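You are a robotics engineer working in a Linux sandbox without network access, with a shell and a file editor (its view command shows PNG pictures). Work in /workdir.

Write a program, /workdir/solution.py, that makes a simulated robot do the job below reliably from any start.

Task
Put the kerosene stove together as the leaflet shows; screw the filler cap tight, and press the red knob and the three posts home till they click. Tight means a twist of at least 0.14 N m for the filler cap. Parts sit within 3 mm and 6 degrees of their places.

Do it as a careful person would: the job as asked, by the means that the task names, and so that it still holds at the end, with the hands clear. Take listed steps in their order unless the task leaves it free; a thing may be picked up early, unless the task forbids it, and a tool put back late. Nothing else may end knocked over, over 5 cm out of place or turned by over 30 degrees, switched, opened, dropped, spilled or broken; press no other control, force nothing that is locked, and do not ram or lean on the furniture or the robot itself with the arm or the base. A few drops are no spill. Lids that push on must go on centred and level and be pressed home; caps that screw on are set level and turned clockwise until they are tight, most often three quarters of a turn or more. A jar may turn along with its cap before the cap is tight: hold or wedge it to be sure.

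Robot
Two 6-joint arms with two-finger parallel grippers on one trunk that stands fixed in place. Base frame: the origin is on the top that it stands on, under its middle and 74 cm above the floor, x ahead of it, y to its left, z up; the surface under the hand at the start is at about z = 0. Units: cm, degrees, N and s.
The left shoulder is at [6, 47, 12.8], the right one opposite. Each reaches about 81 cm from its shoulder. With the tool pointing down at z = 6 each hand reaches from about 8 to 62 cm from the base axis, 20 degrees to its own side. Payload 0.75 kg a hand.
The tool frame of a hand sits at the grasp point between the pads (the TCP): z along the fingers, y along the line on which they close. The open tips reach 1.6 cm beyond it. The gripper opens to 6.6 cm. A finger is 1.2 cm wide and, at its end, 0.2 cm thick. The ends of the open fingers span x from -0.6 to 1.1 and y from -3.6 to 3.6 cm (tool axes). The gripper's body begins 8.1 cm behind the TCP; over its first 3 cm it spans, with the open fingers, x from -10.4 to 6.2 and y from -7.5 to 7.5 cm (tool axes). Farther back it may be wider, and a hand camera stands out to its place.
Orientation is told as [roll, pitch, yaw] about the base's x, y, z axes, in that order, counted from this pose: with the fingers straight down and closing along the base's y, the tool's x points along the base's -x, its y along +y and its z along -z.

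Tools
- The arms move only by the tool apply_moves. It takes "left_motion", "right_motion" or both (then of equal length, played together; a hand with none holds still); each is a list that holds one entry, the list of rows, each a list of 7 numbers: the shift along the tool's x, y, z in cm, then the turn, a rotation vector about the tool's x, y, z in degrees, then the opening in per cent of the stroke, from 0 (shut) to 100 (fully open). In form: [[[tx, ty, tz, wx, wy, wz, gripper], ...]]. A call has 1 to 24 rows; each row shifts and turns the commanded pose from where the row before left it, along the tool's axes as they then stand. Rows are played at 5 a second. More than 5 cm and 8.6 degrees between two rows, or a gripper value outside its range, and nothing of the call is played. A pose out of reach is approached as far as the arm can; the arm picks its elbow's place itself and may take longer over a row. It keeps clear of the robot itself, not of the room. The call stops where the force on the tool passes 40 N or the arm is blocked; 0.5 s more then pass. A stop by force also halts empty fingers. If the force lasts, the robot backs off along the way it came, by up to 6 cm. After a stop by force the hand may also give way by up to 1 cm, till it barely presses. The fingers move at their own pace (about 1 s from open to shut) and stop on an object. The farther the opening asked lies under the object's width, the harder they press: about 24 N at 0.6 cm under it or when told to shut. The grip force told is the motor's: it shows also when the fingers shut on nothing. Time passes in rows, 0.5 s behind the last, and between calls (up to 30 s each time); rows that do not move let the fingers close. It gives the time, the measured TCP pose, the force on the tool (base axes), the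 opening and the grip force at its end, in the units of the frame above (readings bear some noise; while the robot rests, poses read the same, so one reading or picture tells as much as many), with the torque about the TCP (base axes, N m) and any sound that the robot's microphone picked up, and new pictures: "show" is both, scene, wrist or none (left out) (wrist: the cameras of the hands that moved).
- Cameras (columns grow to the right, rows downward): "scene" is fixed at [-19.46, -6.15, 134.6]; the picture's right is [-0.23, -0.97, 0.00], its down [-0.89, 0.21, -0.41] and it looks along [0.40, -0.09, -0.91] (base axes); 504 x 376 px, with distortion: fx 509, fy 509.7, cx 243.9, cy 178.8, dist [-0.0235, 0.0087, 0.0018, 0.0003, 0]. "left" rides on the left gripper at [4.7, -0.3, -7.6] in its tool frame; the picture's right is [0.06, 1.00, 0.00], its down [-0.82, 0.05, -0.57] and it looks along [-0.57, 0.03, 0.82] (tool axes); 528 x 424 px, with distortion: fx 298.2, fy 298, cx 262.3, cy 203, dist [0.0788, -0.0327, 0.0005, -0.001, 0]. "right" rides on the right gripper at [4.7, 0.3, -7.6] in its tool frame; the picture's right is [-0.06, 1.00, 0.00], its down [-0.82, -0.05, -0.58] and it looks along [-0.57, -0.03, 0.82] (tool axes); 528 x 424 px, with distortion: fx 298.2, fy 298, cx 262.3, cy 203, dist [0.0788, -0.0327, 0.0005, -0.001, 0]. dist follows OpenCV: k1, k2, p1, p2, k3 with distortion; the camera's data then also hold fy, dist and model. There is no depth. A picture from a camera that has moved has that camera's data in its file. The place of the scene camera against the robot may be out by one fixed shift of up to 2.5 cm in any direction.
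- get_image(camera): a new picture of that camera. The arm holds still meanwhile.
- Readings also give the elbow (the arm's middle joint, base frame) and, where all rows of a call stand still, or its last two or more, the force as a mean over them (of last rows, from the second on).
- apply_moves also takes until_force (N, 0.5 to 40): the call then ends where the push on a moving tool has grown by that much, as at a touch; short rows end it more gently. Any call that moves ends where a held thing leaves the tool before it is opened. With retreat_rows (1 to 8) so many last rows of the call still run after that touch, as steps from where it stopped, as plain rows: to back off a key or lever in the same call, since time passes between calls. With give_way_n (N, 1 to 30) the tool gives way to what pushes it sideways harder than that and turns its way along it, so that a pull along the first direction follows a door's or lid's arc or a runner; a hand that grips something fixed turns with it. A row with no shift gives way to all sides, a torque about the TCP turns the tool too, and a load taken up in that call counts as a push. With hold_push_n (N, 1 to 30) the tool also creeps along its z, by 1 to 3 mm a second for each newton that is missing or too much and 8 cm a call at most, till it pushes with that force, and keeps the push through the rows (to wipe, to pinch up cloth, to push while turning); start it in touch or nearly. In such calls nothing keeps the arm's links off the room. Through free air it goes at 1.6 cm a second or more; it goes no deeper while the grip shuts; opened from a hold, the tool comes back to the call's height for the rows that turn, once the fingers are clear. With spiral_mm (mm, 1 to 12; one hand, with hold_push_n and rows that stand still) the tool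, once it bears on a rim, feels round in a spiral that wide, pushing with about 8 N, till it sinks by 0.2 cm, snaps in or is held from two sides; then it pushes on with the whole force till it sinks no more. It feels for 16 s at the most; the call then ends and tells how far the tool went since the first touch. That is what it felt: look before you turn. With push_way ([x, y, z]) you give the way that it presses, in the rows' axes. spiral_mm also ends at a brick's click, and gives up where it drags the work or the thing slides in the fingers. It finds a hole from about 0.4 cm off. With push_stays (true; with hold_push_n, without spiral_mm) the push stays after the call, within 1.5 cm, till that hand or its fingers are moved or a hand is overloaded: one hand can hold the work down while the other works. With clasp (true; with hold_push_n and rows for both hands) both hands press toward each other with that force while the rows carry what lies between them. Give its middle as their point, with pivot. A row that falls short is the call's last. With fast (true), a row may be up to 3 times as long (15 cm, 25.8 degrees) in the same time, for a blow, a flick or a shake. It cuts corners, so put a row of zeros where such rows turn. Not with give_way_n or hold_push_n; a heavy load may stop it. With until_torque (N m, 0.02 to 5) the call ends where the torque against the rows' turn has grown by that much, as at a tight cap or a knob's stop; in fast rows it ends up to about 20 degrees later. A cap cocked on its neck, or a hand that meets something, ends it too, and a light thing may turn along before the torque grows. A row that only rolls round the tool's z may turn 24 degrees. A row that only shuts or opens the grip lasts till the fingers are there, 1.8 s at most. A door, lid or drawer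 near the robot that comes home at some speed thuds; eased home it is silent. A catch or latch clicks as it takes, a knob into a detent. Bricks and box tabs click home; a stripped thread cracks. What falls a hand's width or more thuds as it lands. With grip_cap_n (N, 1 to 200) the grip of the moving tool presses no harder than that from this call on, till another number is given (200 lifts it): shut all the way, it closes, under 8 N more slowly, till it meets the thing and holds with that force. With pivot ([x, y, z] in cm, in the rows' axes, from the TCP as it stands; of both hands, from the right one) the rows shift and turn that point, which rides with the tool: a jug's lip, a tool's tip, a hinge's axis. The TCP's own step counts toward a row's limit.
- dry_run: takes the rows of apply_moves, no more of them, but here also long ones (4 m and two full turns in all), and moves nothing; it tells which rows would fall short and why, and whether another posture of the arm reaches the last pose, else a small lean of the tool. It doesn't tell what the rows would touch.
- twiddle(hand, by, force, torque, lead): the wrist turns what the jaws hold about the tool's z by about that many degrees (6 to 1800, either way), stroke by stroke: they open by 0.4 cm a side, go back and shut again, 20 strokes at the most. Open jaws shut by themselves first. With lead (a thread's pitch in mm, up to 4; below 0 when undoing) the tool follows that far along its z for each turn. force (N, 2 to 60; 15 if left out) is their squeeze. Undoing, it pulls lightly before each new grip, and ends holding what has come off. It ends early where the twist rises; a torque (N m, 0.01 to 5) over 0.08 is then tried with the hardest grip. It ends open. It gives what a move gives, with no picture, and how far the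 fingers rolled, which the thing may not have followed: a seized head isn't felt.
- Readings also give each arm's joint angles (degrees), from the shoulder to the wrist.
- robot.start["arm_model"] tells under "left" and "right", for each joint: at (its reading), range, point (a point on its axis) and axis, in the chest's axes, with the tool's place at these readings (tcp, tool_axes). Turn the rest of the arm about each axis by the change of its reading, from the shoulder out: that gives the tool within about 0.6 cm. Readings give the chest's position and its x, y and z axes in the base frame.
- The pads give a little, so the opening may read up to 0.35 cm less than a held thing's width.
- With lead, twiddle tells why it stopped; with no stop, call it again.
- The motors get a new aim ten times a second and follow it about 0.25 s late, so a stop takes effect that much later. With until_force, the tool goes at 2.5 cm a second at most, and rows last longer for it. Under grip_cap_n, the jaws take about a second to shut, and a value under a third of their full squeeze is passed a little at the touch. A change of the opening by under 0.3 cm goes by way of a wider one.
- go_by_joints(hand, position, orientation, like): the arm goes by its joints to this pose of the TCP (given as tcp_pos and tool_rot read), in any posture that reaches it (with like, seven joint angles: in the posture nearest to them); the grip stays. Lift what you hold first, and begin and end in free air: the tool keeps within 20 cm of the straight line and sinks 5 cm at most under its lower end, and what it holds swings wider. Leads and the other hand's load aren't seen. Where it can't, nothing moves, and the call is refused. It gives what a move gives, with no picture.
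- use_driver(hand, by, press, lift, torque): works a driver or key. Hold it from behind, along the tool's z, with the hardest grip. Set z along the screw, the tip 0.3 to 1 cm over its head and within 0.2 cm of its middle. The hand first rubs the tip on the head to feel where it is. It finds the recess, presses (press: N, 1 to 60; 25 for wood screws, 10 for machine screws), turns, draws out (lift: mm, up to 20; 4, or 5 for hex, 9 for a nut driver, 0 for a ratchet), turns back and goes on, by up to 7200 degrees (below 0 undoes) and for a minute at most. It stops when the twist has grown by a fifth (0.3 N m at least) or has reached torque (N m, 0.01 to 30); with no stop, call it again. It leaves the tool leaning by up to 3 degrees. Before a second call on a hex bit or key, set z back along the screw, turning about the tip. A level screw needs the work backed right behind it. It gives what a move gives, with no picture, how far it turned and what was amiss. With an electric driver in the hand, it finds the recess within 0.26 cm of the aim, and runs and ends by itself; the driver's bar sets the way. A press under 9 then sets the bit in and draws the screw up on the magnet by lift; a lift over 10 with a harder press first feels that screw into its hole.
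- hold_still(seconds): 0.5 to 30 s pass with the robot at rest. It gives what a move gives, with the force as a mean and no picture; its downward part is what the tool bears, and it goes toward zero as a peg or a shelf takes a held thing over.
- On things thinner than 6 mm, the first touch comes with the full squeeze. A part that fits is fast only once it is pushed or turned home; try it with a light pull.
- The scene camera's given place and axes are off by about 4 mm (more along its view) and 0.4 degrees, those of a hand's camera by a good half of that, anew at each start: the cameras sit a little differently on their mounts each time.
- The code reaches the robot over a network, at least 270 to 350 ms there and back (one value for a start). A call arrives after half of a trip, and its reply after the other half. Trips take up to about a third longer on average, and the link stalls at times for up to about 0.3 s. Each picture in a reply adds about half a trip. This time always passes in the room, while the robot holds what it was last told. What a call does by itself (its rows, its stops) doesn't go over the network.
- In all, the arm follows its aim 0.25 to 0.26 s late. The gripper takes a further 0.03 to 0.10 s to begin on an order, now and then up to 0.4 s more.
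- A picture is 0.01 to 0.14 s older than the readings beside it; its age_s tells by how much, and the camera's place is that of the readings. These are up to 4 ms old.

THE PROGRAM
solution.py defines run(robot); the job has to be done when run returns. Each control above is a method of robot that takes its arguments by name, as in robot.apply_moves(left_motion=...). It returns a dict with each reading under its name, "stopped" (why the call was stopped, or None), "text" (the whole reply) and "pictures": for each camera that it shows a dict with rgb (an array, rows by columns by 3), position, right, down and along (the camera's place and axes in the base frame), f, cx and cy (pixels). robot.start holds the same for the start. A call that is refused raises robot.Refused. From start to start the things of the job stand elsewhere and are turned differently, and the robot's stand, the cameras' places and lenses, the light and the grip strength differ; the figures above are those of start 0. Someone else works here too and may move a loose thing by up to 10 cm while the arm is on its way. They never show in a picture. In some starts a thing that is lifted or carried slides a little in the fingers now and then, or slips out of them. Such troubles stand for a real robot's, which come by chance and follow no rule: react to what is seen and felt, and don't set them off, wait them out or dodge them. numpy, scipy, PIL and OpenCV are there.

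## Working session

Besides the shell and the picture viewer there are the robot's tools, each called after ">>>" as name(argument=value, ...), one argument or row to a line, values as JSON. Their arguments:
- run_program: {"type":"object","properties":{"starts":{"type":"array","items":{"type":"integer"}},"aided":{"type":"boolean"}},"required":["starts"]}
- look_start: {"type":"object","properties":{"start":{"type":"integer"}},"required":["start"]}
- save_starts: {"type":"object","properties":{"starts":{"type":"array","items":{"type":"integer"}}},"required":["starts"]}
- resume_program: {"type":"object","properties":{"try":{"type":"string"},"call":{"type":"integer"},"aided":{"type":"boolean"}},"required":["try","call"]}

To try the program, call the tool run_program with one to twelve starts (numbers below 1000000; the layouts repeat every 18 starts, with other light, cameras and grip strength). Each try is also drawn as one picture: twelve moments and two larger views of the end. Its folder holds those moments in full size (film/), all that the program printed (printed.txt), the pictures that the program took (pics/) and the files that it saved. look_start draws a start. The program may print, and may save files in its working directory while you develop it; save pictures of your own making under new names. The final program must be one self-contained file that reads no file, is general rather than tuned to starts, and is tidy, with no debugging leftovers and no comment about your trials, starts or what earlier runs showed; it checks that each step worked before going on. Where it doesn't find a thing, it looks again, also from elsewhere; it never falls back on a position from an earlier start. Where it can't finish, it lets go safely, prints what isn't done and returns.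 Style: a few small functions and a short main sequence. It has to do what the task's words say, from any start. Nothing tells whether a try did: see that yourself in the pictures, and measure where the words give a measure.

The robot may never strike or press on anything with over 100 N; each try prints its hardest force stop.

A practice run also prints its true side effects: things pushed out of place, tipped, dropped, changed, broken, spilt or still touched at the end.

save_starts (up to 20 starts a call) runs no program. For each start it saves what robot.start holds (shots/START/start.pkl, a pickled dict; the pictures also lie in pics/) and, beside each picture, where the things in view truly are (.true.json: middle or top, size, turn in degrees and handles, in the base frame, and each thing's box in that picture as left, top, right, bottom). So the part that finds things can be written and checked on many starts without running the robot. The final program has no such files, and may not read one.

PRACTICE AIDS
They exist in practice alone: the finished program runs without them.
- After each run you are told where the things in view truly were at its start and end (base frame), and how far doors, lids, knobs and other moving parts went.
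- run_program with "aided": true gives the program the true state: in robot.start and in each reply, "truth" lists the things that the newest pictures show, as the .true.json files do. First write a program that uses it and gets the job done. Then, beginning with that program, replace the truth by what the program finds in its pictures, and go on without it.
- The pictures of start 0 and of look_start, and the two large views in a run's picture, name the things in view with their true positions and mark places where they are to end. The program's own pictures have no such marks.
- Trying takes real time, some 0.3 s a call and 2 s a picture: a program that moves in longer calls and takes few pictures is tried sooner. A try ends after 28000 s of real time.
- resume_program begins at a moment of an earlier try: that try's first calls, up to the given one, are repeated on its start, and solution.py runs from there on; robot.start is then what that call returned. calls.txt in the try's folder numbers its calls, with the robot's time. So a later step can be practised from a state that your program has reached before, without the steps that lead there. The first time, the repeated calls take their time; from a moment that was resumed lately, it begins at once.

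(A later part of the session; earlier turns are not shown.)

```bash
cd /workdir && cat src/f_plan.py src/g_find.py
```

```text
# ---------------------------------------------------------------- planning

PAD = pose(0.27, 0, 0.8)    # the middle of the pads, in the tool frame
PARKED = np.array([0, -3, 83, 0, 100, 0])


def clearance(arm, q, width, obstacles):
    """How far the arm is from the obstacles, and the gripper's body from the table."""
    tool, links = arm.tool(q), arm.links(q)
    local = apply(inv(tool), obstacles)
    local = local[norm(local, axis=1) < 26]
    gaps = [body_gap(local, width), 2.5 * finger_gap(local, width), apply(tool, [(6.4, 0, -7.2), (-10.4, 0, -8.1)])[:, 2]]
    elbow, wrist = apply(links[2], arm.points[2]), apply(links[4], arm.points[4])
    for a, b in (((arm.points[1] + elbow) / 2, elbow), (elbow, wrist), (wrist, apply(tool, (0, 0, -13)))):
        along = np.clip((obstacles - a) @ (b - a) / norm(b - a) ** 2, 0, 1)
        gaps.append(norm(obstacles - a - np.outer(along, b - a), axis=1) - 3.5)
    return min(np.min(gap, initial=9) for gap in gaps)


def load_clearance(arm, q, obstacles):
    if not arm.load:
        return 9
    radius, top = arm.load.shape.size()
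    local = apply(inv(arm.tool(q) @ arm.held), obstacles)
    return np.maximum(norm(local[:, :2], axis=1) - radius, abs(local[:, 2] - top / 2) - top / 2).min()


def strain(arm, tool, width, obstacles, headroom=4):
    """How awkward it is to work at a pose and above it: near things, stretched, folded or twisted."""
    try:
        q = arm.solve(tool)
        elbow = min(q[2], arm.solve(raised(tool, headroom), q)[2])
    except OutOfReach:
        return np.inf
    gap = clearance(arm, q, width, obstacles)
    room = norm(apply(tool, (-1, 0, -8.5))[:2] - arm.points[0, :2])
    bends = np.maximum([(60 - elbow) / 20, (q[2] - 145) / 10, (35 - q[4]) / 15, (abs(q[5]) - 130) / 25, (19 - room) / 1.5], 0)
    return np.inf if gap < 0 else 12 * np.exp(-gap / 0.9) + bends @ bends + abs(q[5]) / 200


def gape(part):
    return min(part.width + 1.8, STROKE)


def grips(part):
    """Poses of the tool in the part's frame, with what each one's lean costs. A post's foot has to stay in sight."""
    for lean, flip in product(range(-32, 41, 8), (0, 180) if part.offset else (0,)):
        level = min(part.level, 2.3 / np.sin(np.radians(max(lean, 1)))) if part.name == "post" else part.level
        at = pose(rz=part.phase) @ pose(0, part.offset, level, rz=flip)
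        yield at @ pose(ry=-lean) @ DOWN @ inv(PAD), ((lean - 8) / (20 if lean > 0 else 12)) ** 2


def righting_grips(part):
    """The same for a part that lies on its side or is upside down. The fingertips have to stay above the table."""
    radius, top = part.shape.size()
    level = max(top / 2, 1.2) if lies(part.pose) else top - 1.2
    for lean, flip in product(range(-30, 31, 10), (0, 180)):
        at = pose(z=level, ry=-tilt(part.pose) - lean)
        yield at @ DOWN @ pose(z=min(radius - 1.1, 0), rz=flip) @ inv(PAD), ((lean + 10) / 20) ** 2


def headroom(job, part):
    """The height over its seat at which a part is brought in."""
    return max(job.stove().size()[1] + 1.5 - part.seat[2, 3], part.depth + 3)


def turns(job, arm, part, place, grip, width):
    """The poses of a part that look the same at a place, each with its cost, those first that are easy to reach and see."""
    obstacles, stove, options = job.obstacles(part), job.stove().at(job.tank.pose), []
    on_stove = norm((job.tank.pose - place)[:2, 3]) < 9
    for angle in (0,) if lies(place) else range(0, 360, part.symmetry or 15):
        T = place @ pose(rz=angle)
        tool, inward = T @ grip, (job.tank.pose - T)[:2, 3]
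        hidden = part.width < 3 and stove.hides(apply(T, [(0, 0, part.depth + 0.2)]), apply(tool, arm.camera_mount[:3, 3]))[0]
        behind = max(inward @ tool[:2, 0], 0) * on_stove
        options.append((strain(arm, tool, width, obstacles, headroom(job, part) if on_stove else 4) + 3 * hidden + 0.15 * behind, T))
    return sorted(options, key=lambda option: option[0])


def grip_options(job, arm, part, goal):
    """The ways to take a part from where it is to a goal, the easiest first: cost, grip and the part's pose."""
    options = []
    for grip, cost in grips(part) if stands(part.pose) else righting_grips(part):
        takes = turns(job, arm, part, part.pose, grip, gape(part))[:4]
        if takes[0][0] < np.inf:
            put = turns(job, arm, part, goal, grip, part.width + 0.7)[0][0]
            options += [(cost + take + put, grip, start) for take, start in takes if take + put < np.inf]
    return sorted(options, key=lambda option: option[0])


def routes(job, arm, goal):
    """Clear ways to a goal of the joints, the best first. The shoulder lifts the arm over what stands between."""
    obstacles, options = job.obstacles(), []
    way = np.linspace(0, 1, 201)[:, None]
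    hump = np.clip(np.minimum(way, 1 - way) / 0.25, 0, 1)
    progress = (1 - np.cos(np.pi * np.clip(1.25 * way - 0.125, 0, 1))) / 2
    for lift in range(0, 43, 6):
        path = arm.q + (goal - arm.q) * progress - hump * (0, lift, 0, 0, 0, 0)
        path[:, 1] = np.maximum(path[:, 1], LEAN_BACK)
        rows = np.r_[0, np.cumsum(norm(np.diff(path, axis=0) / (4.5, 4.5, 6, 8, 7, 8), axis=1))]
        even = np.linspace(0, rows[-1], int(rows[-1]) + 3)[1:]
        path = np.transpose([np.interp(even, rows, angles) for angles in path.T])
        gaps = np.array([min(clearance(arm, q, arm.opening, obstacles), load_clearance(arm, q, obstacles)) for q in path])
        if gaps.min() > min(gaps[0] - 0.01, gaps[-1] - 0.01, 0.3):
            low = sum(max(20 - arm.tool(q)[2, 3], 0) for q in path) * (not arm.load)
            options.append((np.exp(-gaps).sum() + lift / 30 + low / 30, list(path)))
    return [path for _, path in sorted(options, key=lambda option: option[0])]


def travel(job, arm, goal, beyond=()):
    """Goes to a goal of the joints, if the robot can get there and go on through the angles beyond."""
    if arm.adrift:
        arm.settle()
    for path in routes(job, arm, goal)[:3] if clearance(arm, goal, arm.opening, job.obstacles()) > 0 else ():
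        if arm.allows(path + list(beyond)):
            arm.play(path)
            arm.learn_sag(goal)
            return True
    return False


def go(job, arm, goal):
    if not travel(job, arm, goal):
        raise Trouble("there is no clear way")


# ---------------------------------------------------------------- finding things

CLEAR = 0.27    # the least score of a fit that is believed
FREE = (1.5, 1.5, 1.5, 4, 4, 4)
LOOKOUTS = ([(waist, -3, 83, 0, 121, 0) for waist in (-20, 0, 20, 40, 60, 80)]
            + [(waist, 23, 52, 0, 111, 0) for waist in (75, 60, 45, 20, -10)])
STANDPOINTS = [(30, -40, -10, 0), (27, 10, -15, -15), (30, 30, 20, 15), (26, 0, 0, 10),
               (27, 80, 0, -18), (26, 60, 25, 0), (26, -30, 25, 0), (27, -75, 5, 18)]
TABLE = np.stack(np.meshgrid(np.arange(6, 62, 0.5), np.arange(-76, 36, 0.5), [0], indexing="ij"), -1)[:, :, 0]


def camera_at(arm, target, distance, azimuth, lean, roll=0.0):
    """The tool's pose from which the camera sees a point, just beyond the fingertips. Azimuth 0 leans to the shoulder."""
    x, y = np.subtract(target[:2], arm.points[0, :2])
    T = pose(*target, rz=np.degrees(np.arctan2(y, x)) + azimuth) @ pose(ry=-lean) @ pose(rx=roll) @ DOWN
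    return T @ pose(*(distance * np.array([0.42, 0, -0.91]) - (4.7, 0, -7.6)))


def adjust(arm, thing, sightings):
    """Finds the arm's errors, and the pose of a thing, that best explain the sightings. Returns what is left over."""
    scale = np.r_[[1.5] * 6, [0.3] * 3, [2.0] * 3, 3, 3, 10]
    floor = np.diag(np.square([0.03, 0.03, 0.05, 0.12, 0.12, 0.12]))
    roots = [np.linalg.cholesky(inv(inv(weight + 1e-3 * np.eye(6)) + floor)).T for _, _, weight in sightings]

    def place(x):
        return thing.pose @ pose(x[12], x[13], rz=x[14])

    def misses(y):
        x = y * scale
        seen = [root @ between(arm.hand(q, x[:12]) @ arm.camera_mount @ T, place(x)) for (q, T, _), root in zip(sightings, roots)]
        return np.r_[np.ravel(seen), y]
    found = least_squares(misses, np.r_[arm.errors, 0, 0, 0] / scale, loss="soft_l1", f_scale=2)
    arm.errors, thing.pose = found.x[:12] * scale[:12], place(found.x * scale)
    note("adjust", arm.errors, thing.pose[:2, 3], heading(thing.pose), "rms", np.sqrt(np.mean(found.fun[:-15] ** 2)))
    return np.sqrt(np.mean(found.fun[:-15] ** 2))


def calibrate(job, arm, thing):
    """Looks at a thing from several sides to learn how far the arm truly is from its readings, and which way the thing faces."""
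    shape, known, sightings, misses = job.shapes()[thing], thing.pose, [], 0
    for standpoint in STANDPOINTS:
        with suppress(Trouble):
            go(job, arm, arm.solve(camera_at(arm, apply(thing.pose, (0, 0, 5)), *standpoint)))
            view = arm.look()
            found = search([view], shape, thing.pose, 6 if len(sightings) < 2 else 3, (-6, -2, 2, 6), spread=FREE)
            found = fit([view], shape, found.pose, FREE, reaches=(10, 8, 6, 4, 3, 2, 1.5, 1, 1))
            found = max((fit([view], shape, found.pose @ turn, FREE) for turn in around(0, range(0, 360, 60))), key=score_of)
            note_view(f"cal {found.score:.2f}", view, (shape, found.pose))
            if found.score > 0.4:
                thing.pose = thing.pose if sightings else upright(found.pose, 0)
                sightings.append((view.q, inv(view.pose) @ found.pose, found.weight))
                misses = adjust(arm, thing, sightings)
    if misses > 1.5 or len(sightings) < (6 if arm is job.right else 2):
        arm.errors, thing.pose, thing.lost = np.zeros(12), known, True
        raise Trouble(f"the {thing.name} has moved or was not seen clearly")
    if arm is job.left:
        arm.base, thing.pose = known @ inv(thing.pose), known
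    arm.calibrated = True


def chart(views, shape, z=0.0):
    """How well the edges in the views bear out a shape at each spot of the table."""
    def score(tile):
        middle = tile.mean((0, 1))
        seeing = [view for view in views if view.share(tile[::9, ::9]) > 0]
        return support(seeing, shape, raised(pose(*middle), z), (tile - middle).reshape(-1, 3), pitch=1).reshape(tile.shape[:2])
    return np.block([[score(tile) for tile in np.split(strip, 8, axis=1)] for strip in np.split(TABLE, 4)])


def tint_chart(views, shape, rest, ground):
    """How far the axis of a slim shape stands out by its hue, where it rests on each spot of the ground."""
    axis = ground[:, :, None] + apply(rest, np.outer(np.linspace(0.05, 0.95, 9), (0, 0, shape.size()[1])))
    tint, count = np.sum([(view.tints[v, u] * shown, shown) for view in views for v, u, shown in [view.lookup(view.pixels(axis))]], 0)
    return (tint / (count + 0.7)).mean(-1)


def peaks(scores, count):
    """The row and column of the best spots of a chart."""
    for _ in range(count):
        best = np.unravel_index(np.argmax(scores), scores.shape)
        scores = np.where(norm(TABLE - TABLE[best], axis=2) < 2.5, -1, scores)
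        yield best


def best_spot(scores):
    return pose(*TABLE[next(peaks(scores, 1))])


def best_fit(views, shape, guesses, radius=0.5, turns=(0,), others=(), spread=AT_REST):
    """The best fit near any of the guesses, each in the three views that show most of it."""
    best, least = None, 0.085
    for guess in guesses:
        seeing = sorted(views, key=lambda view: -view.share(apply(guess, shape.surface())))[:3]
        found, up = search(seeing, shape, guess, radius, turns, others, spread), shape.footing(guess)
        merit = found.score * support(views, shape, found.pose, np.zeros((1, 3)), others)[0]
        note("   fit", found.score, round(float(merit), 3), (found.pose @ up)[:3, 3], round(heading(found.pose @ up)), lies(guess))
        if merit > least:
            best, least = upright(found.pose @ up, (guess @ up)[2, 3]) @ inv(up), merit
    return best


def redness(views, points, percentile=50):
    """The ratio of red to green that the views show at some points."""
    colours = np.vstack([(0, 0, 0), *(view.rgb[v, u][shown] for view in views for v, u, shown in [view.lookup(view.pixels(points))])])
    return np.percentile((colours[:, 0] + 10) / (colours[:, 1] + 10), percentile)


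def candidates(views, part, things, charts, rests, ground):
    """The likeliest poses on the charts of some rests, with bare wood round them, where nothing else is known to stand."""
    scores, (radius, top), wood = np.max(charts, 0), part.shape.size(), redness(views, TABLE[20:70:4, 30:170:4])
    for other, T in things:
        scores[norm((TABLE - T[:3, 3])[..., :2], axis=2) < min(other.size()[0], 9) + 0.8 * radius] = -1
    guesses = []
    for spot in peaks(scores, 3 if radius > 6 else 10):
        T = pose(*ground[spot]) @ rests[np.argmax([scores[spot] for scores in charts])]
        red = redness(views, apply(T, grid(0.9, 0.3) + (0, 0, top)), 90) > 1.3 * wood
        if redness(views, ground[spot] + rod(radius + 2, 0, 0).surface()) > 0.9 * wood and red == (part.name == "knob"):
            guesses.append(T)
    return guesses[:5]


def find(job, views, part, shape):
    """Searches the whole table for a part that stands upright."""
    bases = [(ARM_BASE, pose(*arm.points[0])) for arm in (job.right, job.left)]
    guesses = candidates(views, part, job.things(part) + bases, [chart(views, shape)], [np.eye(4)], TABLE)
    return best_fit(views, shape, guesses, turns=range(0, part.symmetry or 1, 5), others=job.things(part))


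def find_rack(job, views):
    """Searches for the pattern in which the tubes and posts stand."""
    parts = [part for part in job.waiting() if part.hole is not None]
    if not parts:
        return None
    charts, options = {name: chart(views, shape, 0.5) for name, shape in {part.name: part.shape for part in parts}.items()}, []
    for angle in range(0, 360, 3):
        steps = [np.rint(-2 * (pose(rz=angle) @ part.hole)[:2, 3]).astype(int) for part in parts]
        scores = sum(np.roll(charts[part.name], step, axis=(0, 1)) for part, step in zip(parts, steps))
        options.append((scores.max(), best_spot(scores) @ pose(rz=angle)))
    options.sort(key=lambda option: -option[0])
    return best_fit(views, job.full_rack(), [T for _, T in options[:4]])


def look_round(job, arm, offset):
    """Pictures of the whole table, from the lookouts shifted by some joint angles."""
    views = []
    for angles in LOOKOUTS:
        if travel(job, arm, np.add(angles, offset)):
            views.append(arm.look())
            if arm.load:
                views[-1].mask_shape(arm.load.shape, arm.load_pose())
    return views


def calibrate_on_tank(job, arm, views):
    sightings = (best_fit([view], TANK, [best_spot(chart([view], TANK))], 1, range(0, 360, 5), spread=FREE)
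                 for view in sorted(views, key=lambda view: -view.share(grid(12, 2) + (33, -22, 5))))
    job.tank.pose = next((T for T in sightings if T is not None), None)
    if job.tank.pose is None:
        raise Trouble("the tank was not found")
    calibrate(job, arm, job.tank)
    for view in views:
        view.pose = arm.hand(view.q) @ arm.camera_mount


def locate_all(job, views):
    """Checks each thing where it was, then searches for the others, the largest first."""
    shapes = job.shapes()
    for thing, shape in shapes.items():
        found = None if thing.pose is None else best_fit(views, shape, [thing.pose], 1.5, (-4, 0, 4))
        thing.pose, thing.lost = thing.pose if found is None else found, found is None
    for thing, shape in sorted(shapes.items(), key=lambda item: -item[1].size()[0]):
        if thing.lost:
            found = find_rack(job, views) if thing is job.rack else find(job, views, thing, shape)
            thing.pose, thing.lost = thing.pose if found is None else found, found is None
        note("survey", thing.name, None if thing.lost else (thing.pose[:2, 3], round(heading(thing.pose))))


def survey(job):
    """Looks over the table, and again from elsewhere if a thing is missing. The first time, it calibrates the arm."""
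    arm, views = job.right, []
    for offset in ((0, 0, 0, 0, 0, 0), (10, 0, 0, 0, -8, 0)):
        views += look_round(job, arm, offset)
        if not arm.calibrated:
            calibrate_on_tank(job, arm, views)
        locate_all(job, views)
        if not any(thing.lost for thing in job.shapes()):
            break
    note_views(views, *job.things())
    if not job.tank.lost:
        job.fence_in()
    return views


def fallen_candidates(job, views, part, near):
    """Where a slim part may stand or lie after a fall near a point, on the table or on the rack's board."""
    local = apply(inv(job.rack.pose), TABLE)
    ground = TABLE + ((local > CORNERS[0]) & (local < CORNERS[2]))[..., :2].all(-1, keepdims=True) * (0, 0, CORNERS[0][2])
    rests = [np.eye(4)] + [part.shape.on_side(angle) for angle in np.arange(0, 180, min(70 / part.shape.size()[1], 15))]
    odds = (TABLE[..., 0] < job.far) * (TABLE[..., 1] > job.side) / (1 + (norm(TABLE - near, axis=2) / 60) ** 2)
    things = [thing for thing in job.things(part) if thing[1] is not job.rack.pose]
    things += [(other.shape, job.rack.pose @ other.hole) for other in job.waiting(part) if other.hole is not None]
    return candidates(views, part, things, [odds * tint_chart(views, part.shape, rest, ground) for rest in rests], rests, ground)


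def examine(job, part, foot):
    """Looks at a spot from several sides. Returns how a slim part stands or lies there, if it does."""
    arm, shape, top, others, views = job.right, part.shape, part.shape.size()[1], job.things(part), []
    for azimuth, lean in ((0, 0), (-60, 20), (60, 20), (0, 25)):
        with suppress(Trouble):
            go(job, arm, arm.solve(camera_at(arm, foot[:3, 3], 24, azimuth, lean)))
            views.append(arm.look())
    guesses = [foot, foot @ shape.on_side(0), foot @ shape.on_side(180)] if views else []
    found = best_fit(views, shape, guesses, 2, np.linspace(-180, 180, 19) / top, others)
    if found is not None and (lies(found) or top < 3):
        ends = [refit(views, shape, T, AT_REST, others, pivot=shape.footing(T)) for T in (found, found @ shape.end_for_end())]
        note("ends", [(end.score, end.points) for end in ends])
        found = max(ends, key=lambda end: evidence(end, 0.3)).pose
    note_views(views, (shape, foot if found is None else found))
    return found


def seek_fallen(job, part):
    """Finds a slim part that has been handled, and so may have fallen over."""
    before, views = part.pose, survey(job)
    guesses = [] if part.lost else [part.pose]
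    for guess in guesses + fallen_candidates(job, views, part, before[:3, 3]) + [before]:
        found = examine(job, part, upright(guess @ part.shape.footing(guess)))
        part.pose, part.lost = before if found is None else found, found is None
        note("examined", guess[:3, 3], lies(guess), None if part.lost else (part.pose[:3, 3], round(tilt(part.pose))))
        if not part.lost:
            return
```

```bash
cd /workdir && cat src/h_handle.py
```

```text
# ---------------------------------------------------------------- picking

def backed_off(tool, distance):
    way = np.array([0, 0, 1]) - tool[:3, 2]
    return pose(*distance * way / norm(way)) @ tool


def sight_rack(job, view):
    """Measures the rack. Its pattern repeats, so places farther off are tried too."""
    near, far = (search([view], job.full_rack(), job.rack.pose, radius, (-4, 0, 4)) for radius in (2, 10))
    found = far if evidence(far) > 1.25 * evidence(near) and far.score > near.score else near
    note("rack", found.score, found.points, between(job.rack.pose, found.pose), "far", far.score)
    job.rack.lost = found.score < CLEAR
    if job.rack.lost:
        raise Trouble("the rack is not where it was")
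    job.rack.pose = upright(found.pose, 0)
    return found.pose


def sight_in_rack(job, view, part):
    """Measures a tube or a post in its hole. It may lean there."""
    rack = sight_rack(job, view)
    guess = rack @ part.hole @ pose(rz=heading(part.pose) - heading(rack))
    spread, others = (0.05, 0.05, 0.03, 1.5, 1.5, 0.1), [(job.full_rack(part), rack)]
    found = fit([view], part.shape, guess, spread, others)
    if found.score < CLEAR:
        leaning = [guess @ pose(0, 0, 0, *angles) for angles in grid(10, 2)]
        starts = likeliest([view], part.shape, leaning, np.zeros((1, 3)), others, 0.5)[:6]
        found = max([found, *(fit([view], part.shape, start, spread, others) for start in starts)], key=score_of)
    return found


def sight_loose(job, view, part):
    """Measures a part that stands or lies by itself. On the stove, it may also sit high or askew."""
    aloft = stands(part.pose) and part.pose[2, 3] > 1
    radius, spread = (0.7, (0.5, 0.5, 0.3, 2, 2, 3)) if aloft else (2.5, AT_REST)
    angles = (-8, -4, 0, 4, 8) if part.symmetry or lies(part.pose) else (0,)
    guess = search([view], part.shape, part.pose, radius, angles, job.things(part), spread).pose
    return refit([view], part.shape, guess, spread, job.things(part), pivot=part.shape.footing(guess))


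def sight(job, arm, part):
    """Measures a part from close by."""
    view = arm.look()
    found = sight_loose(job, view, part) if part.hole is None else sight_in_rack(job, view, part)
    note("found", found.score, found.points, between(part.pose, found.pose))
    note_view(f"pre {part.name} {found.score:.2f}", view, (part.shape, found.pose), *job.things(part)[:2])
    moved, part.lost = norm((found.pose - part.pose)[:3, 3]), found.score < CLEAR
    part.pose, part.hole = (part.pose, None) if part.lost else (found.pose, part.hole)
    if part.lost or moved > 2:
        raise Trouble(f"the {part.name} is not where it was")


def approach(job, arm, part, options):
    """Goes near a part for the first grip that leaves the robot room, passing over some after failures. Returns that grip, if any."""
    first = 2 * max(part.failures - 1, 0)
    for _, grip, start in options[first:] + options[:first]:
        with suppress(OutOfReach):
            goal, inward = arm.solve(backed_off(start @ grip, 6)), arm.points[0, :2] - start[:2, 3]
            note("grasp", part.name, "cost", _, "lean", 180 - tilt(grip), "heading", heading(start), start[:3, 3])
            if travel(job, arm, goal, beyond=arm.straight(pose(*inward / norm(inward), -0.3) @ start @ grip, 3, goal)):
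                part.pose = start
                return grip
    return None


def grasp(job, arm, part, options):
    """Takes a part and lifts it. Returns whether it was in reach."""
    grip = approach(job, arm, part, options)
    if grip is None:
        return False
    sight(job, arm, part)
    tool = part.pose @ grip
    arm.line(backed_off(tool, 3), opening=gape(part), until_force=14)
    arm.learn_sag(arm.solve(backed_off(tool, 3), arm.q))
    arm.line(tool, pace=1, until_force=14)
    note("at grip", between(tool, arm.tool()))
    arm.grip(0)
    note("closed", arm.width, arm.reply[arm.side + "_grip_force"], "off", between(tool, arm.tool()))
    if not arm.holds(part):
        part.hole = part.hole if tilt(part.pose) < 5 else None
        arm.grip(gape(part))
        raise Trouble(f"the fingers missed the {part.name}")
    held = inv(arm.tool()) @ part.pose
    arm.load, arm.held = part, pose(y=-(held @ grip @ PAD)[1, 3]) @ held
    arm.line(raised(arm.tool(), 4), pace=1)
    return True


def measure_load(arm, view, others=()):
    """Finds from a picture how the part sits in the fingers, also after it has slid down or swung."""
    part, guess, pad = arm.load, arm.load_pose(), upright(arm.tool() @ PAD)
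    view = view.unmasked() if part.slim() else view
    axis, loose = ((0, 0, 0.25), (0.1, 0.05, 1, 1, 2, 3)) if part.offset else ((0, 1, 0), (0.3, 0.05, 1, 1, 15, 1.5))
    swung = [pad @ pose(0, 0, 0, *np.multiply(axis, angle)) @ inv(pad) @ guess for angle in range(-16, 17, 2)]
    slides = np.outer(np.arange(-1, 3 if part.name == "post" else 1.3, 0.1), (0, 0, -1))
    starts = likeliest([view], part.shape, swung, slides, others, 0.25)
    kept = fit([view], part.shape, guess, (0.15, 0.05, 0.2, 1, 3, 2), others, guess, inv(guess) @ pad, (6, 4, 3, 2, 1.5, 1, 1))
    slid = max((fit([view], part.shape, guess, loose, others, start, inv(guess) @ pad) for start in starts[:8]),
               key=lambda found: found.score - norm(between(pad, found.pose @ inv(guess) @ pad) / (15, 50, 30, 450, 400, 450)))
    found = slid if slid.score > kept.score + 0.06 else kept
    note("load", found.score, found.points, between(pad, found.pose @ inv(guess) @ pad), "kept", kept.score, "slid", slid.score)
    arm.held = inv(arm.tool()) @ found.pose


def release(arm):
    """Opens the fingers, and draws them up and back to where the camera sees the part."""
    part, tool = arm.load, arm.tool()
    part.pose, arm.load = arm.load_pose(), None
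    arm.grip(part.width + 0.7)
    arm.line(raised(arm.tool(), 3.2))
    arm.line(backed_off(tool, 7), opening=STROKE)


def set_down(job, arm, place):
    """Lowers the held part till something bears it, and lets go."""
    place = turns(job, arm, arm.load, place, inv(arm.held), gape(arm.load))[0][1]
    go(job, arm, arm.solve(raised(place, 4) @ inv(arm.held)))
    arm.load.pose, arm.load.hole = place, None
    measure_load(arm, arm.look())
    arm.line(raised(place, 0.8) @ inv(arm.held))
    for height in np.arange(0.3, -1.3, -0.3):
        arm.line(raised(place, height) @ inv(arm.held))
        note("set down", height, arm.load_pose()[2, 3], arm.reply[arm.side + "_force"])
        if arm.reply[arm.side + "_force"][2] > 5:
            break
    part = arm.load
    release(arm)
    part.pose = pose(*(part.pose - place)[:2, 3]) @ place


def free_spots(job, part, arm):
    """Places on the table with room for a part, those first that this arm and the right arm reach best."""
    spots, obstacles = TABLE[::4, ::4].reshape(-1, 3), job.obstacles(part)
    room = np.array([norm(obstacles[:, :2] - spot[:2], axis=1).min() for spot in spots]) - part.shape.size()[0]
    reach = [norm(spots[:, :2] - hand.points[0, :2], axis=1) for hand in (job.right, arm)]
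    cost = np.maximum(reach[0] - 45, 0) ** 2 + np.maximum(reach[1] - 50, 0) ** 2 + 15 * np.maximum(9 - room, 0) ** 2
    return [pose(*spots[i]) for i in np.argsort(cost) if room[i] > 3 and 15 < spots[i, 0] < 52 and -60 < spots[i, 1] < 20]


def put_down(job, arm):
    """Puts what the hand holds, if anything, on a free spot, the way up that it is."""
    for spot in free_spots(job, arm.load, arm)[:40:4] if arm.load else ():
        with suppress(Trouble):
            if arm.load:
                up = arm.load.shape.footing(arm.load_pose())
                set_down(job, arm, spot @ pose(rz=heading(arm.load_pose() @ up)) @ inv(up))


def park(job, arm):
    put_down(job, arm)
    go(job, arm, PARKED)


def move(job, arm, part, places, limit=np.inf):
    """Puts a part on that of some places to which an arm can best bring it, under a cost. Returns whether there was one."""
    plans = [([option for option in grip_options(job, arm, part, place) if option[0] < limit], place) for place in places]
    for options, place in sorted((plan for plan in plans if plan[0]), key=lambda plan: plan[0][0][0]):
        note("place", place[:3, 3], options[0][0])
        if grasp(job, arm, part, options):
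            set_down(job, arm, place)
            return True
    return False


def pass_over(job, part):
    """The left arm stands a part where the right arm can take it."""
    go(job, job.right, PARKED)
    if not job.left.calibrated:
        calibrate(job, job.left, job.rack)
    move(job, job.left, part, free_spots(job, part, job.left)[:12:3])
    go(job, job.left, PARKED)


def stand_up(job, part):
    """Stands up a part that has fallen over, by quarter turns. A short one goes on the tank, which leaves the gripper room."""
    arm, spots = job.right, free_spots(job, part, job.right)[:24:3]
    on_tank = [job.tank.pose @ place for place in around(8.1, (270, 210, 0, 90), 5)]
    places = on_tank if part.shape.size()[1] < 6 else spots
    if not lies(part.pose):
        move(job, arm, part, [place @ part.shape.on_side(angle) for place in on_tank for angle in range(0, 360, 45)], 20)
    if lies(part.pose) and not move(job, arm, part, places, 12):
        move(job, arm, part, [spot @ part.shape.on_side(30) for spot in spots])
        move(job, arm, part, places)
    if not stands(part.pose):
        raise Trouble(f"the {part.name} lies where the fingers cannot take it")


def fetch(job, part):
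    """Gets a part into the right hand."""
    if part.hole is not None:
        part.pose = job.rack.pose @ part.hole
    if not stands(part.pose):
        stand_up(job, part)
    seat = job.tank.pose @ part.seat
    options = grip_options(job, job.right, part, seat)
    if part.hole is None and norm(part.pose[:2, 3] - job.right.points[0, :2]) > 58 and not (options and options[0][0] < 7):
        pass_over(job, part)
        options = grip_options(job, job.right, part, seat)
    if not grasp(job, job.right, part, options):
        raise Trouble(f"the {part.name} is out of reach")
```

```bash
cd /workdir && cat src/i_fit.py src/z_notes.py build.py
```

```text
# ---------------------------------------------------------------- fitting

TIGHT = 0.14    # N m
PITCH = 0.18    # of the cap's thread
ATTEMPTS = 14   # for each part
AIMS = [(-0.04, 0), (-0.09, -0.04), (-0.04, 0.05), (0.03, -0.04), (-0.16, -0.08), (0.05, 0.08)]    # one for each attempt


def find_stove(job, view, part, at):
    """The pose of the stove as a picture shows it beside a part that stands or hangs at a pose."""
    stove, others, spread = job.stove(part), [(part.shape, at)], (0.2, 0.2, 0.08, 0.15, 0.15, 0.7)
    found = fit([view], stove, job.tank.pose, spread, others)
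    if found.points < 80:
        return job.tank.pose
    for angles in ((0,), (-6, -3, 3, 6)):
        moved = search([view], stove, job.tank.pose, 2, angles, others, spread)
        found = moved if evidence(moved) > 1.25 * evidence(found) and moved.score > found.score else found
        if found.score > 0.4:
            break
    note("stove", found.score, found.points, between(job.tank.pose, found.pose))
    note_view(f"{part.name} {found.score:.2f} {found.points}", view, (part.shape, at), (stove, found.pose))
    job.tank.lost = found.score < CLEAR
    if job.tank.lost:
        raise Trouble("the stove is not where it was")
    job.tank.pose = upright(found.pose, 0)
    return found.pose


def trim(arm, seat):
    """Brings the held part over its seat by the wrist alone, whose joints have the least friction."""
    def miss(q):
        now = arm.tool(q) @ arm.held
        return np.r_[(seat - now)[:2, 3], 0.05 * between(now, seat)[5]]
    for _ in range(6):
        note("trim", miss(arm.q), "tilt", between(seat, arm.load_pose())[3:5], "z", (arm.load_pose() - seat)[2, 3])
        if norm(miss(arm.q)) < 0.06:
            break
        slopes = np.transpose([miss(arm.q) - miss(arm.q + step) for step in np.eye(6)[3:]])
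        step = np.linalg.solve(slopes.T @ slopes + 1e-4 * np.eye(3), slopes.T @ miss(arm.q))
        arm.play([arm.q + np.r_[0, 0, 0, np.clip(0.8 * step, -2, 2)]])


def bring_over(job, arm):
    """Carries the held part over the stove, and turns its seat to suit. The plate would hide the tubes, so it stops short first."""
    part = arm.load
    for cost, seat in turns(job, arm, part, job.tank.pose @ part.seat, inv(arm.held), part.width + 0.7)[:6]:
        part.seat, above = inv(job.tank.pose) @ seat, pose(z=headroom(job, part))
        with suppress(OutOfReach):
            if part.name == "plate" and travel(job, arm, arm.solve(raised(above @ seat, 4) @ inv(arm.held) @ pose(9))):
                find_stove(job, arm.look(), part, arm.load_pose())
            if cost < np.inf and travel(job, arm, arm.solve(above @ job.tank.pose @ part.seat @ inv(arm.held))):
                return
    raise Trouble(f"the {part.name} cannot be brought to its seat")


def hover(job, arm):
    """Brings the held part, level, to just above its seat. Returns the seat."""
    part = arm.load
    bring_over(job, arm)
    part.shift, part.hole = (part.bearer or part).shift, None
    part.pose = job.tank.pose @ part.rest()
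    for gap in (2.0, 0.45, 0.45, 0.45):
        view = arm.look()
        measure_load(arm, view, [(job.stove(), job.tank.pose)])
        seat = upright(find_stove(job, view, part, arm.load_pose()) @ part.rest())
        miss = between(raised(seat, part.depth + 0.45), arm.load_pose())
        if (abs(miss) < (0.35, 0.35, 0.35, 1.2, 1.2, 2)).all():
            break
        goal = raised(seat, part.depth + gap) @ inv(arm.held)
        arm.line(goal)
        arm.learn_sag(arm.solve(goal, arm.q))
    return seat


def lower(arm, seat, height, push=0.0):
    """Takes the held part straight down to a height over its seat. Returns the height at which it is held up, if it is."""
    arm.line(pose(*(raised(seat, height) - arm.load_pose())[:3, 3]) @ arm.tool(), pace=0.4, push=push)
    note("lower", height, push, "rel", between(seat, arm.load_pose()), "F", arm.reply["right_force"], "w", arm.width)
    reached = (arm.load_pose() - seat)[2, 3]
    return reached if arm.reply[arm.side + "_force"][2] > 4.5 or reached > height + 0.35 else -np.inf


def press_home(arm, seat):
    lower(arm, seat, 0, push=4)
    for force in range(8, 21, 3):
        if "snap" not in arm.heard:
            arm.press(force)
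    if "snap" not in arm.heard:
        raise Trouble(f"the {arm.load.name} has not clicked")


def lay_loosely(arm, aim, axis):
    """Centres a part on the tank's axis without bearing down on it, which would shift those below."""
    trim(arm, aim)
    if lower(arm, aim, 0.15) > 0.33:
        raise Trouble(f"the {arm.load.name} has not gone home")
    trim(arm, axis)


def put_on(job, arm):
    """Seats the held part and lets go of it. Each new attempt aims a little differently."""
    part = arm.load
    seat = hover(job, arm)
    aim, arm.heard = seat @ pose(*AIMS[part.failures % len(AIMS)]), ""
    trim(arm, aim)
    if part.depth > 0.8 and lower(arm, aim, part.depth - 0.55) > part.depth - 0.35:
        raise Trouble(f"the {part.name} has caught on a rim")
    if part.clicks:
        press_home(arm, seat)
    elif part.bearer:
        lay_loosely(arm, aim, seat @ inv(part.rest()) @ part.seat)
    else:
        if part.depth > 0.8:
            lower(arm, seat, 0.3)
            trim(arm, seat)
        if lower(arm, seat, -0.1, push=1) > 0.33:
            raise Trouble(f"the {part.name} has not gone home")
    part.placed = True
    release(arm)


def measure_shift(job, view, part, stove):
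    """Measures how far a loose part lies from the tank's axis. Returns the pose of the tank itself."""
    loose = [other for other in job.parts if other.placed and other.bearer]
    covers = [(other.shape, stove @ other.rest()) for other in loose]
    tank = fit([view], job.stove(*loose), stove, (0.3, 0.3, 0.2, 0.5, 0.5, 2), covers).pose
    found = fit([view], part.shape, stove @ part.rest(), (0.15, 0.15, 0.05, 0.2, 0.2, 0.5), [(job.stove(part), tank)])
    note("   burner", part.name, found.score, found.points, between(tank @ pose(z=part.seat[2, 3]), found.pose)[:5])
    job.tank.pose, part.shift = upright(tank, 0), (inv(tank) @ found.pose)[:2, 3]
    note("   tank", tank[:3, 3], heading(tank), tilt(tank))
    return tank


def is_seated(job, view, part):
    """Measures a part that should stand in its seat."""
    stove = find_stove(job, view, part, job.tank.pose @ part.seat)
    if part.bearer:
        stove = measure_shift(job, view, part, stove)
    seat = stove @ part.seat
    found = fit([view], part.shape, seat, (0.15, 0.15, 0.3, 2, 2, 2), [(job.stove(part), stove)], reaches=(8, 6, 4, 3, 2, 1, 1))
    miss = between(seat, found.pose)
    note("check", found.score, found.points, miss)
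    note_view(f"check {found.score:.2f}", view, (part.shape, found.pose), (job.stove(part), stove))
    part.pose, part.lost = found.pose, found.score < CLEAR
    return not part.lost and norm(miss[:2]) < 0.25 and miss[2] < 0.35 and norm(miss[3:5]) < 3


def check(job, arm, part):
    """Looks whether a part stands in its seat, from other sides too if it doesn't seem to."""
    point, distance = (pose(z=9), 26) if part.bearer else (raised(part.seat, part.level), 18)
    for azimuth in (0, -45, 45):
        if azimuth or part.bearer:
            with suppress(Trouble):
                go(job, arm, arm.solve(camera_at(arm, (job.tank.pose @ point)[:3, 3], distance, azimuth, 10)))
        if is_seated(job, arm.look(), part):
            note_truth(arm, part)
            return
    note_truth(arm, part)
    part.placed = False
    raise Trouble(f"the {part.name} does not sit in its place")


def cap_grip(arm, cap, wrist, height=0.0):
    """The joint angles at which the fingers are round the cap, with the wrist turned about so far."""
    middle = apply(cap.pose, (0, 0, cap.level + height))
    x, y = middle[:2] - arm.points[0, :2]
    return arm.solve(pose(*middle, rz=np.degrees(np.arctan2(y, x)) - wrist) @ DOWN @ inv(PAD))


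def sweep(arm, cap, start, end, height=0.0, push=0.0):
    """Turns the fingers about the cap's axis. Returns the torque against a clockwise turn at the end."""
    wrists = np.linspace(start, end, abs(end - start) // 8 + 2)[1:]
    arm.play([cap_grip(arm, cap, wrist, height) for wrist in wrists], rest=2, push=push)
    note("twist", end, arm.reply["right_moment"][2], arm.reply["right_force"], arm.width, (arm.tool() - arm.tool(cap_grip(arm, cap, end, height)))[:3, 3])
    return arm.reply[arm.side + "_moment"][2]


def centre_on(arm, cap):
    """Measures the cap between the open fingers, and brings them to its middle."""
    found = search([arm.look()], cap.shape, cap.pose, 0.6, spread=(0.3, 0.3, 0.15, 0.3, 0.3, 1))
    note("centre", found.score, found.points, (found.pose - cap.pose)[:3, 3], found.pose[2, 3])
    if found.score < CLEAR:
        raise Trouble("the cap is not between the fingers")
    cap.pose = upright(found.pose)
    for _ in range(3):
        miss = between(arm.tool(cap_grip(arm, cap, -140)), arm.tool())
        note("miss", miss)
        if norm(miss[:2]) > 0.12:
            arm.play([cap_grip(arm, cap, -140)])


def stroke(arm, cap, friction):
    """Grips the cap and turns it, step by step. Returns whether it has stood fast while the fingers slid round it."""
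    centre_on(arm, cap)
    arm.grip(0)
    fast = []
    for wrist in range(-102, 165, 38):
        fast.append(sweep(arm, cap, wrist - 38, wrist, push=3) > friction + TIGHT)
        if not any(fast):
            cap.turned += 38
            cap.pose = raised(cap.pose, -PITCH * 38 / 360)
        if sum(fast[-3:]) == 2:
            break
    stands = sum(fast[-3:]) == 2
    if stands and cap.turned < 200:
        sweep(arm, cap, wrist, -165)
        arm.grip(cap.width + 1.4)
        cap.turned, cap.placed = 0, False
        raise Trouble("the cap has jammed")
    arm.grip(cap.width + 1.4)
    if not stands:
        sweep(arm, cap, wrist, -140, 0.1)
    return stands


def screw_tight(job, arm, cap):
    go(job, arm, cap_grip(arm, cap, -165, 3))
    friction = np.mean([sweep(arm, cap, wrist, wrist + 8, 3) for wrist in (-164, -156, -148)])
    arm.line(arm.tool(cap_grip(arm, cap, -140)), pace=0.8, opening=cap.width + 1.4)
    tight = any(stroke(arm, cap, friction) for _ in range(8))
    arm.line(raised(arm.tool(), 6), opening=STROKE)
    if not tight:
        raise Trouble("the cap has not come tight")
    cap.seat[2, 3] = 5.3
    check(job, arm, cap)


# ---------------------------------------------------------------- the job

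def draw_back(arm):
    """Lifts a hand out of whatever it was doing. It keeps its load, and lets go of anything else."""
    with suppress(Trouble):
        if not arm.load:
            arm.grip(arm.width + 0.7)
    with suppress(Trouble):
        if arm.tool()[2, 3] < 22:
            arm.line(raised(arm.tool(), 4), pace=1)
        if not arm.load:
            arm.grip(STROKE)


def locate(job, part):
    """Looks over the table if the stove or the part has to be looked for."""
    needed = [thing for thing in job.shapes() if thing in (job.tank, part if part.hole is None else job.rack)]
    if part in needed and part.lost and part.slim() and part.pose is not None and job.rack.pose is not None:
        seek_fallen(job, part)
    elif any(thing.lost for thing in needed):
        survey(job)
    for thing in needed:
        if thing.pose is None:
            raise Trouble(f"the {thing.name} was not found")


def recover(job, part):
    """Gets the hands clear after a step has not worked. Now and then it puts the part down, for a new grip."""
    draw_back(job.right)
    if job.left.load or abs(job.left.q - PARKED).max() > 5:
        draw_back(job.left)
        park(job, job.left)
    if job.right.load and (part.failures in (7, 11) or not stands(job.right.load_pose())):
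        put_down(job, job.right)


def assemble(job, part):
    """Fits one part and checks it. It tries again where a step has not worked."""
    arm = job.right
    while True:
        try:
            locate(job, part)
            if not part.placed:
                if not arm.load:
                    fetch(job, part)
                put_on(job, arm)
            check(job, arm, part)
            if part.name == "cap":
                screw_tight(job, arm, part)
            return
        except Trouble as trouble:
            note("TROUBLE", trouble)
            part.failures += 1
            if part.failures == ATTEMPTS:
                raise
            recover(job, part)


def run(robot):
    job = Job(robot)
    to_do = list(job.parts)
    try:
        park(job, job.left)
        while to_do:
            note_checkpoint(job, to_do[0].name)
            assemble(job, to_do[0])
            to_do.pop(0)
    except (Trouble, robot.Refused) as trouble:
        print(f"Stopped: {trouble}. Not fitted: {', '.join(part.name for part in to_do)}.")
    for arm in (job.left, job.right):
        with suppress(Trouble, robot.Refused):
            draw_back(arm)
            park(job, arm)
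# ---- development only
import os, pickle, time, traceback
np.set_printoptions(precision=2, suppress=True, linewidth=220)
_LOG = []; _STATE = dict(n=0, clock=0.0, file=None, calls=0)
def note(*words):
    if _STATE['file'] is None: _STATE['file'] = open('log.txt', 'w')
    print(f"[{_STATE['calls']} {_STATE['clock']:.0f}]", *[round(float(w), 2) if isinstance(w, (float, np.floating)) else w for w in words], file=_STATE['file'], flush=True)
def overlay(view, items, scale=2, others=()):
    im = (255 * (view.rgb[..., ::-1] / 255.) ** .7)
    im = cv2.resize((im * np.where(view.free, 1, .75)[..., None]).astype(np.uint8), None, fx=scale, fy=scale, interpolation=cv2.INTER_CUBIC)
    for k, (shape, T) in enumerate(items):
        uv = view.pixels(view.outline(shape, T, [*others, *[i for j, i in enumerate(items) if j != k]])[0]); uv = uv[view.lookup(uv)[2]]
        for u, v in uv: cv2.circle(im, (int(((u + .5) * scale - .5) * 16), int(((v + .5) * scale - .5) * 16)), 13, [(0, 0, 255), (255, 0, 255), (255, 255, 0), (0, 255, 255)][k % 4], -1, cv2.LINE_AA, 4)
    return np.ascontiguousarray(im[::-1, ::-1]) if view.rgb.shape[1] == 528 else im
def note_view(name, view, *items, others=()):
    os.makedirs('ov', exist_ok=True); _STATE['n'] += 1
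    im = overlay(view, items, others=others); cv2.putText(im, f"{_STATE['n']} {name}", (5, 25), 0, .9, (0, 255, 255), 2)
    cv2.imwrite(f"ov/{_STATE['n']:03d}.jpg", im, [cv2.IMWRITE_JPEG_QUALITY, 88]); note('view', _STATE['n'], name)
    _LOG.append(dict(view=name, n=_STATE['n'], call=_STATE['calls'], pose=view.pose, free=np.packbits(view.free), items=[T for _, T in items]))
def note_data(name, **data): _LOG.append(dict(data=name, call=_STATE['calls'], **data))
class Spy:
    def __init__(s, robot): s.robot, s.start, s.Refused = robot, robot.start, robot.Refused; _LOG.append(dict(start=robot.start))
    def __getattr__(s, name):
        def call(**kw):
            r = getattr(s.robot, name)(**kw); _STATE['calls'] += 1; _STATE['clock'] = r.get('clock', _STATE['clock'])
            _LOG.append(dict(call=_STATE['calls'], name=name, kw=kw, r={k: ({c: {a: b for a, b in p.items() if a != 'rgb'} for c, p in v.items()} if k == 'pictures' else v) for k, v in r.items()}))
            extra = [l for l in r['text'].split('\n') if l and not l.startswith(('clock', 'left_', 'right_', 'chest', 'right joints', 'left joints'))]
            if extra and name != 'get_image' and r['text'] != 'every row is in reach': note('  >>', name, ' | '.join(extra)[:600])
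            return r
        return call
def note_run(main, robot):
    t, c = time.time(), time.process_time()
    try: main(Spy(robot))
    except Exception: note(traceback.format_exc()); print(traceback.format_exc()[-600:])
    finally:
        note('real', time.time() - t, 'cpu', time.process_time() - c); pickle.dump(_LOG, open('log.pkl', 'wb'))
def note_play(arm, rows, path):
    if len(path): note("   play", len(rows), "miss", arm.q - path[-1], "cm", (arm.forward(arm.q) - arm.forward(path[-1]))[:3, 3], "w", arm.width, "F", arm.reply[arm.side + "_force"])
def note_views(views, *items):
    for v in views: note_view('survey', v, *items)
def note_checkpoint(job, name):
    os.makedirs('cp', exist_ok=True)
    def arm(a): return dict(vars(a), robot=None, reply={k: v for k, v in a.reply.items() if k != 'pictures'}, load=None if a.load is None else job.parts.index(a.load))
    state = {k: ([dict(vars(p), shape=None, bearer=None) for p in v] if k == 'parts' else dict(vars(v), shape=None) if isinstance(v, Part) else arm(v) if isinstance(v, Arm) else v) for k, v in vars(job).items()}
    pickle.dump(state, open(f"cp/{_STATE['calls']}.pkl", 'wb')); note('CHECKPOINT', _STATE['calls'], name)
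def restore(robot, path):
    state = pickle.load(open(path, 'rb')); job = Job.__new__(Job); vars(job).update(state)
    job.tank, job.rack = Part('tank', TANK, symmetry=360), Part('rack', RACK); job.parts = all_parts(job.tank)
    for side in ('right', 'left'):
        a = Arm.__new__(Arm); vars(a).update(state[side]); a.robot = robot; a.base = getattr(a, 'base', np.eye(4)); setattr(job, side, a)
        if a.load is not None: a.load = job.parts[a.load]
    for p, d in zip([job.tank, job.rack, *job.parts], [state['tank'], state['rack'], *state['parts']]):
        p.pose, p.hole, p.placed, p.seat, p.lost, p.turned = d['pose'], d['hole'], d.get('placed', d.get('fitted')), d['seat'], d.get('lost', d['pose'] is None), d.get('turned', 0); p.shift = d.get('shift', (0, 0))
    if 'far' not in state: job.far = job.side = 0
    return job
def note_truth(arm, part, look=False):
    if 'truth' not in arm.robot.start: return
    if look: arm.look()
    T = arm.reply.get('truth') or []
    note('truth', [(t['name'], *t['centre'][:2], t['foot_top_z'][0], t['tilt'], t['yaw']) for t in T if 'tank' in t['name'] or (part.name in t['name'] and (part.pose is None or norm(np.subtract(t['centre'][:2], part.pose[:2, 3])) < 3))])
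import sys,glob,re
# build.py [extra files] -> solution.py with notes;  build.py final -> clean solution.py; always writes dev/lib.py
core=''.join(open(f).read() for f in sorted(glob.glob('/workdir/src/[a-y]_*.py')))
notes=open('/workdir/src/z_notes.py').read()
open('/workdir/dev/lib.py','w').write(core+notes)
if sys.argv[1:]==['final']:
    text=''.join(l for l in core.splitlines(True) if not re.match(r'\s*note(_\w+)?\(',l)).rstrip()+'\n'
    open('/workdir/solution.py','w').write(text)
elif sys.argv[1:]!=['lib']:
    text=core+notes+''.join(open(f).read() for f in sys.argv[1:])+'\n_main = run\ndef run(robot): note_run(_main, robot)\n'
    open('/workdir/solution.py','w').write(text)
```

```bash
cd /workdir && cat dev/t31.py dev/replay.py dev/x8.py dev/x11.py dev/ins.py dev/edit.py; ls runs | tail -30
```

```text
import sys,re; sys.path.insert(0,'dev')
from replay import *
R=Run('033_start104'); job=Run('030_start104').job(561); arm=job.right
def view_at(R,arm,c):
    f,e=R.pics[c]; arm.read(e['r']); v=View(dict(e['r']['pictures'][arm.side],rgb=cv2.imread(f)[...,::-1].copy())); v.pose=arm.hand(arm.q)@arm.camera_mount; return v
part=job.parts[13]; v1=R.view(1); P=v1.items[0]
arm.read([e for e in R.log if e.get('call')==7 and 'r' in e][0]['r']); print(arm.width)
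grip=[g for g,c in grips(part)][5]
held=inv(arm.tool())@P; held=pose(y=-(held@grip@PAD)[1,3])@held
v=view_at(R,arm,11); guess=arm.tool()@held; pad=upright(arm.tool()@PAD)
ims=[]
def crop(T,txt):
    im=overlay(v,[(POST,T)],scale=5)[1000:2050,1180:1480].copy(); cv2.putText(im,txt,(3,20),0,.6,(0,255,255),2); ims.append(im)
crop(guess,'guess')
for reaches in [(6,),(6,4),(6,4,3,2,1.5,1,1)]:
    f=fit([v],POST,guess,(0.15,0.05,0.2,1,3,2),(),guess,inv(guess)@pad,reaches); print(f.score,between(pad,f.pose@inv(guess)@pad)); crop(f.pose,str(len(reaches)))
for a in (-2,0):
    st=pad@pose(ry=a)@inv(pad)@guess
    f=fit([v],POST,guess,(0.3,0.05,1,1,15,1.5),(),st,inv(guess)@pad); print(a,f.score,between(pad,f.pose@inv(guess)@pad)); crop(f.pose,f'from {a}')
show(ims,6,1)
# replay.Run(name).view(n) -> View of overlay n (with .items); .job(call) -> Job at last checkpoint before call
import sys,pickle,glob,os; sys.path.insert(0,'/workdir/dev')
import lib
from lib import *
lib.note=lambda *a:None; lib.note_view=lambda *a,**k:None; lib.note_views=lambda *a:None
class Run:
    def __init__(s,name):
        s.dir=f'/workdir/runs/{name}'; s.log=pickle.load(open(s.dir+'/log.pkl','rb'))
        files=[f for f in sorted(glob.glob(s.dir+'/pics/*.png'),key=lambda f:int(os.path.basename(f).split('_')[0])) if not os.path.basename(f).startswith('000')]
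        calls=[e for e in s.log if 'r' in e and e['r'].get('pictures')]
        files=files[len(files)-len(calls):]
        s.pics={e['call']:(f,e) for f,e in zip(files,calls)}; s.views={e['n']:e for e in s.log if 'view' in e}
    def view(s,n):
        e=s.views[n]; call=e['call']
        if e['view'] in ('survey','about'):
            call=min(s.pics,key=lambda c:norm(np.subtract(list(s.pics[c][1]['r']['pictures'].values())[0]['position'],e['pose'][:3,3]))+(1e3 if c>call else (call-c)*.002))
        f,c=s.pics[call]
        v=View(dict(list(c['r']['pictures'].values())[0],rgb=cv2.imread(f)[...,::-1].copy())); v.pose=e['pose']; v.free=np.unpackbits(e['free']).reshape(v.free.shape).astype(bool)
        v.items=e['items']; v.name=e['view']; v.call=call; v.reply=c['r']; return v
    def job(s,call):
        k=max(c for c in (int(os.path.basename(f)[:-4]) for f in glob.glob(s.dir+'/cp/*.pkl')) if c<call)
        return restore(None,f'{s.dir}/cp/{k}.pkl')
def show(ims,n=3,scale=.5):
    ims=[cv2.resize(i,None,fx=scale,fy=scale,interpolation=cv2.INTER_AREA) for i in ims]
    while len(ims)%n: ims.append(ims[0]*0)
    cv2.imwrite('/workdir/v/a.png',np.vstack([np.hstack(ims[i:i+n]) for i in range(0,len(ims),n)]))

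def resumed(robot, tries):
    import glob
    best = None
    for d in tries:
        for e in pickle.load(open(d + '/log.pkl', 'rb')):
            if 'r' in e and 'right_tcp_pos' in e['r']:
                cost = norm(np.subtract(e['r']['right_tcp_pos'], robot.start['right_tcp_pos'])) + abs(e['r']['clock'] - robot.start['clock']) / 3
                if best is None or cost < best[0]: best = cost, d, e['call']
    cost, d, call = best
    k = max(c for c in (int(os.path.basename(f)[:-4]) for f in glob.glob(d + '/cp/*.pkl')) if c <= call)
    job = restore(robot, f'{d}/cp/{k}.pkl'); note('resumed', d, call, k, cost)
    for arm in (job.right, job.left): arm.read(robot.start); arm.adrift = True
    return job

def run(robot):
    job = resumed(robot, ['/workdir/runs/030_start104']); arm = job.right
    for part, off in zip(job.parts[13:16], ((0, 0), (0.3, 0), (-0.2, 0.25))):
        fetch(job, part)
        for k in range(3):
            seat = hover(job, arm); aim = seat @ pose(*off); arm.heard = ''
            trim(arm, aim)
            lower(arm, aim, part.depth - 0.3)
            note('BEFORE', between(seat, arm.load_pose()), 'cmd', between(arm.reading, arm.command))
            arm.send(np.zeros((2, 6)), hold_push_n=8, spiral_mm=5, push_way=(-arm.reading[2, :3]).tolist())
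            note('AFTER', between(seat, arm.load_pose()), arm.reply['right_force'], arm.heard, '|', arm.reply['text'][-700:])
            note_truth(arm, part, True)
            down = (arm.load_pose() - seat)[2, 3] < 0.6
            arm.command = arm.forward(arm.q - arm.sag - YIELD * np.array(arm.reply['right_force']) @ arm.slopes(arm.q)[:3]); arm.adrift = True
            if down: break
            draw_back(arm)
        else: return
        part.placed = True; release(arm); check(job, arm, part)
import re,sys,glob
# ins.py runglob partname: one line for each insertion attempt
for f in sorted(glob.glob(f'/workdir/runs/{sys.argv[1]}/log.txt')):
    name=None; loads=[]; trim=None; out=[]
    for l in open(f):
        l=l.rstrip()
        m=re.search(r'\] grasp (.*) cost (\S+) lean (\S+)',l)
        if m: name,lean=m[1],m[3]; loads=[]
        if name!=sys.argv[2]: continue
        m=re.search(r'\] load (\S+) \d+ \[(.*?)\]',l)
        if m: v=[float(x) for x in m[2].split()]; loads.append(f'{v[0]:.2f},{v[2]:.2f},{v[4]:.1f}')
        m=re.search(r'\] trim \[(.*?)\]',l)
        if m: trim=[float(x) for x in m[1].split()][:2]
        m=re.search(r'\[(\d+) .*\] lower (\S+) (\S+) rel \[(.*?)\] F \[(.*?)\]',l)
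        if m:
            v=[float(x) for x in m[4].split()]
            if loads: print(f'\n{f.split("/")[-2][4:]} c{m[1]} L{lean} {"loads "+" ".join(loads) if len(sys.argv)<4 else ""} trim {trim}',end=''); loads=[]
            print(f' | {v[0]:.2f} {v[1]:.2f} {v[2]:.2f} F{m[5].split(",")[2].strip()}',end='')
        m=re.search(r'\] check (\S+) \d+ \[(.*?)\]',l)
        if m: print(' CHK',m[1],' '.join(m[2].split()[:3]),end='')
        if 'TROUBLE' in l: print(' XX',l.split('TROUBLE')[1][-14:],end='')
print()
def edit(p, *pairs):
    p='/workdir/src/'+p; s=open(p).read()
    for a,b in pairs:
        if isinstance(a,tuple):
            i=s.index(a[0]); j=s.index(a[1],i) if a[1] else len(s); s=s[:i]+b+s[j:]
        else:
            assert s.count(a)==1,(p,a,s.count(a)); s=s.replace(a,b)
    open(p,'w').write(s)
021_start0
022_start2
023_start6
024_start4
025_start2
026_start6
027_start4
028_start0
028_start2
028_start4
028_start6
029_start92
029_start93
029_start94
029_start95
030_start104
030_start105
030_start106
030_start107
030_start108
030_start109
030_start110
030_start111
030_start112
030_start113
030_start114
030_start115
031_start104
032_start104
033_start104
```

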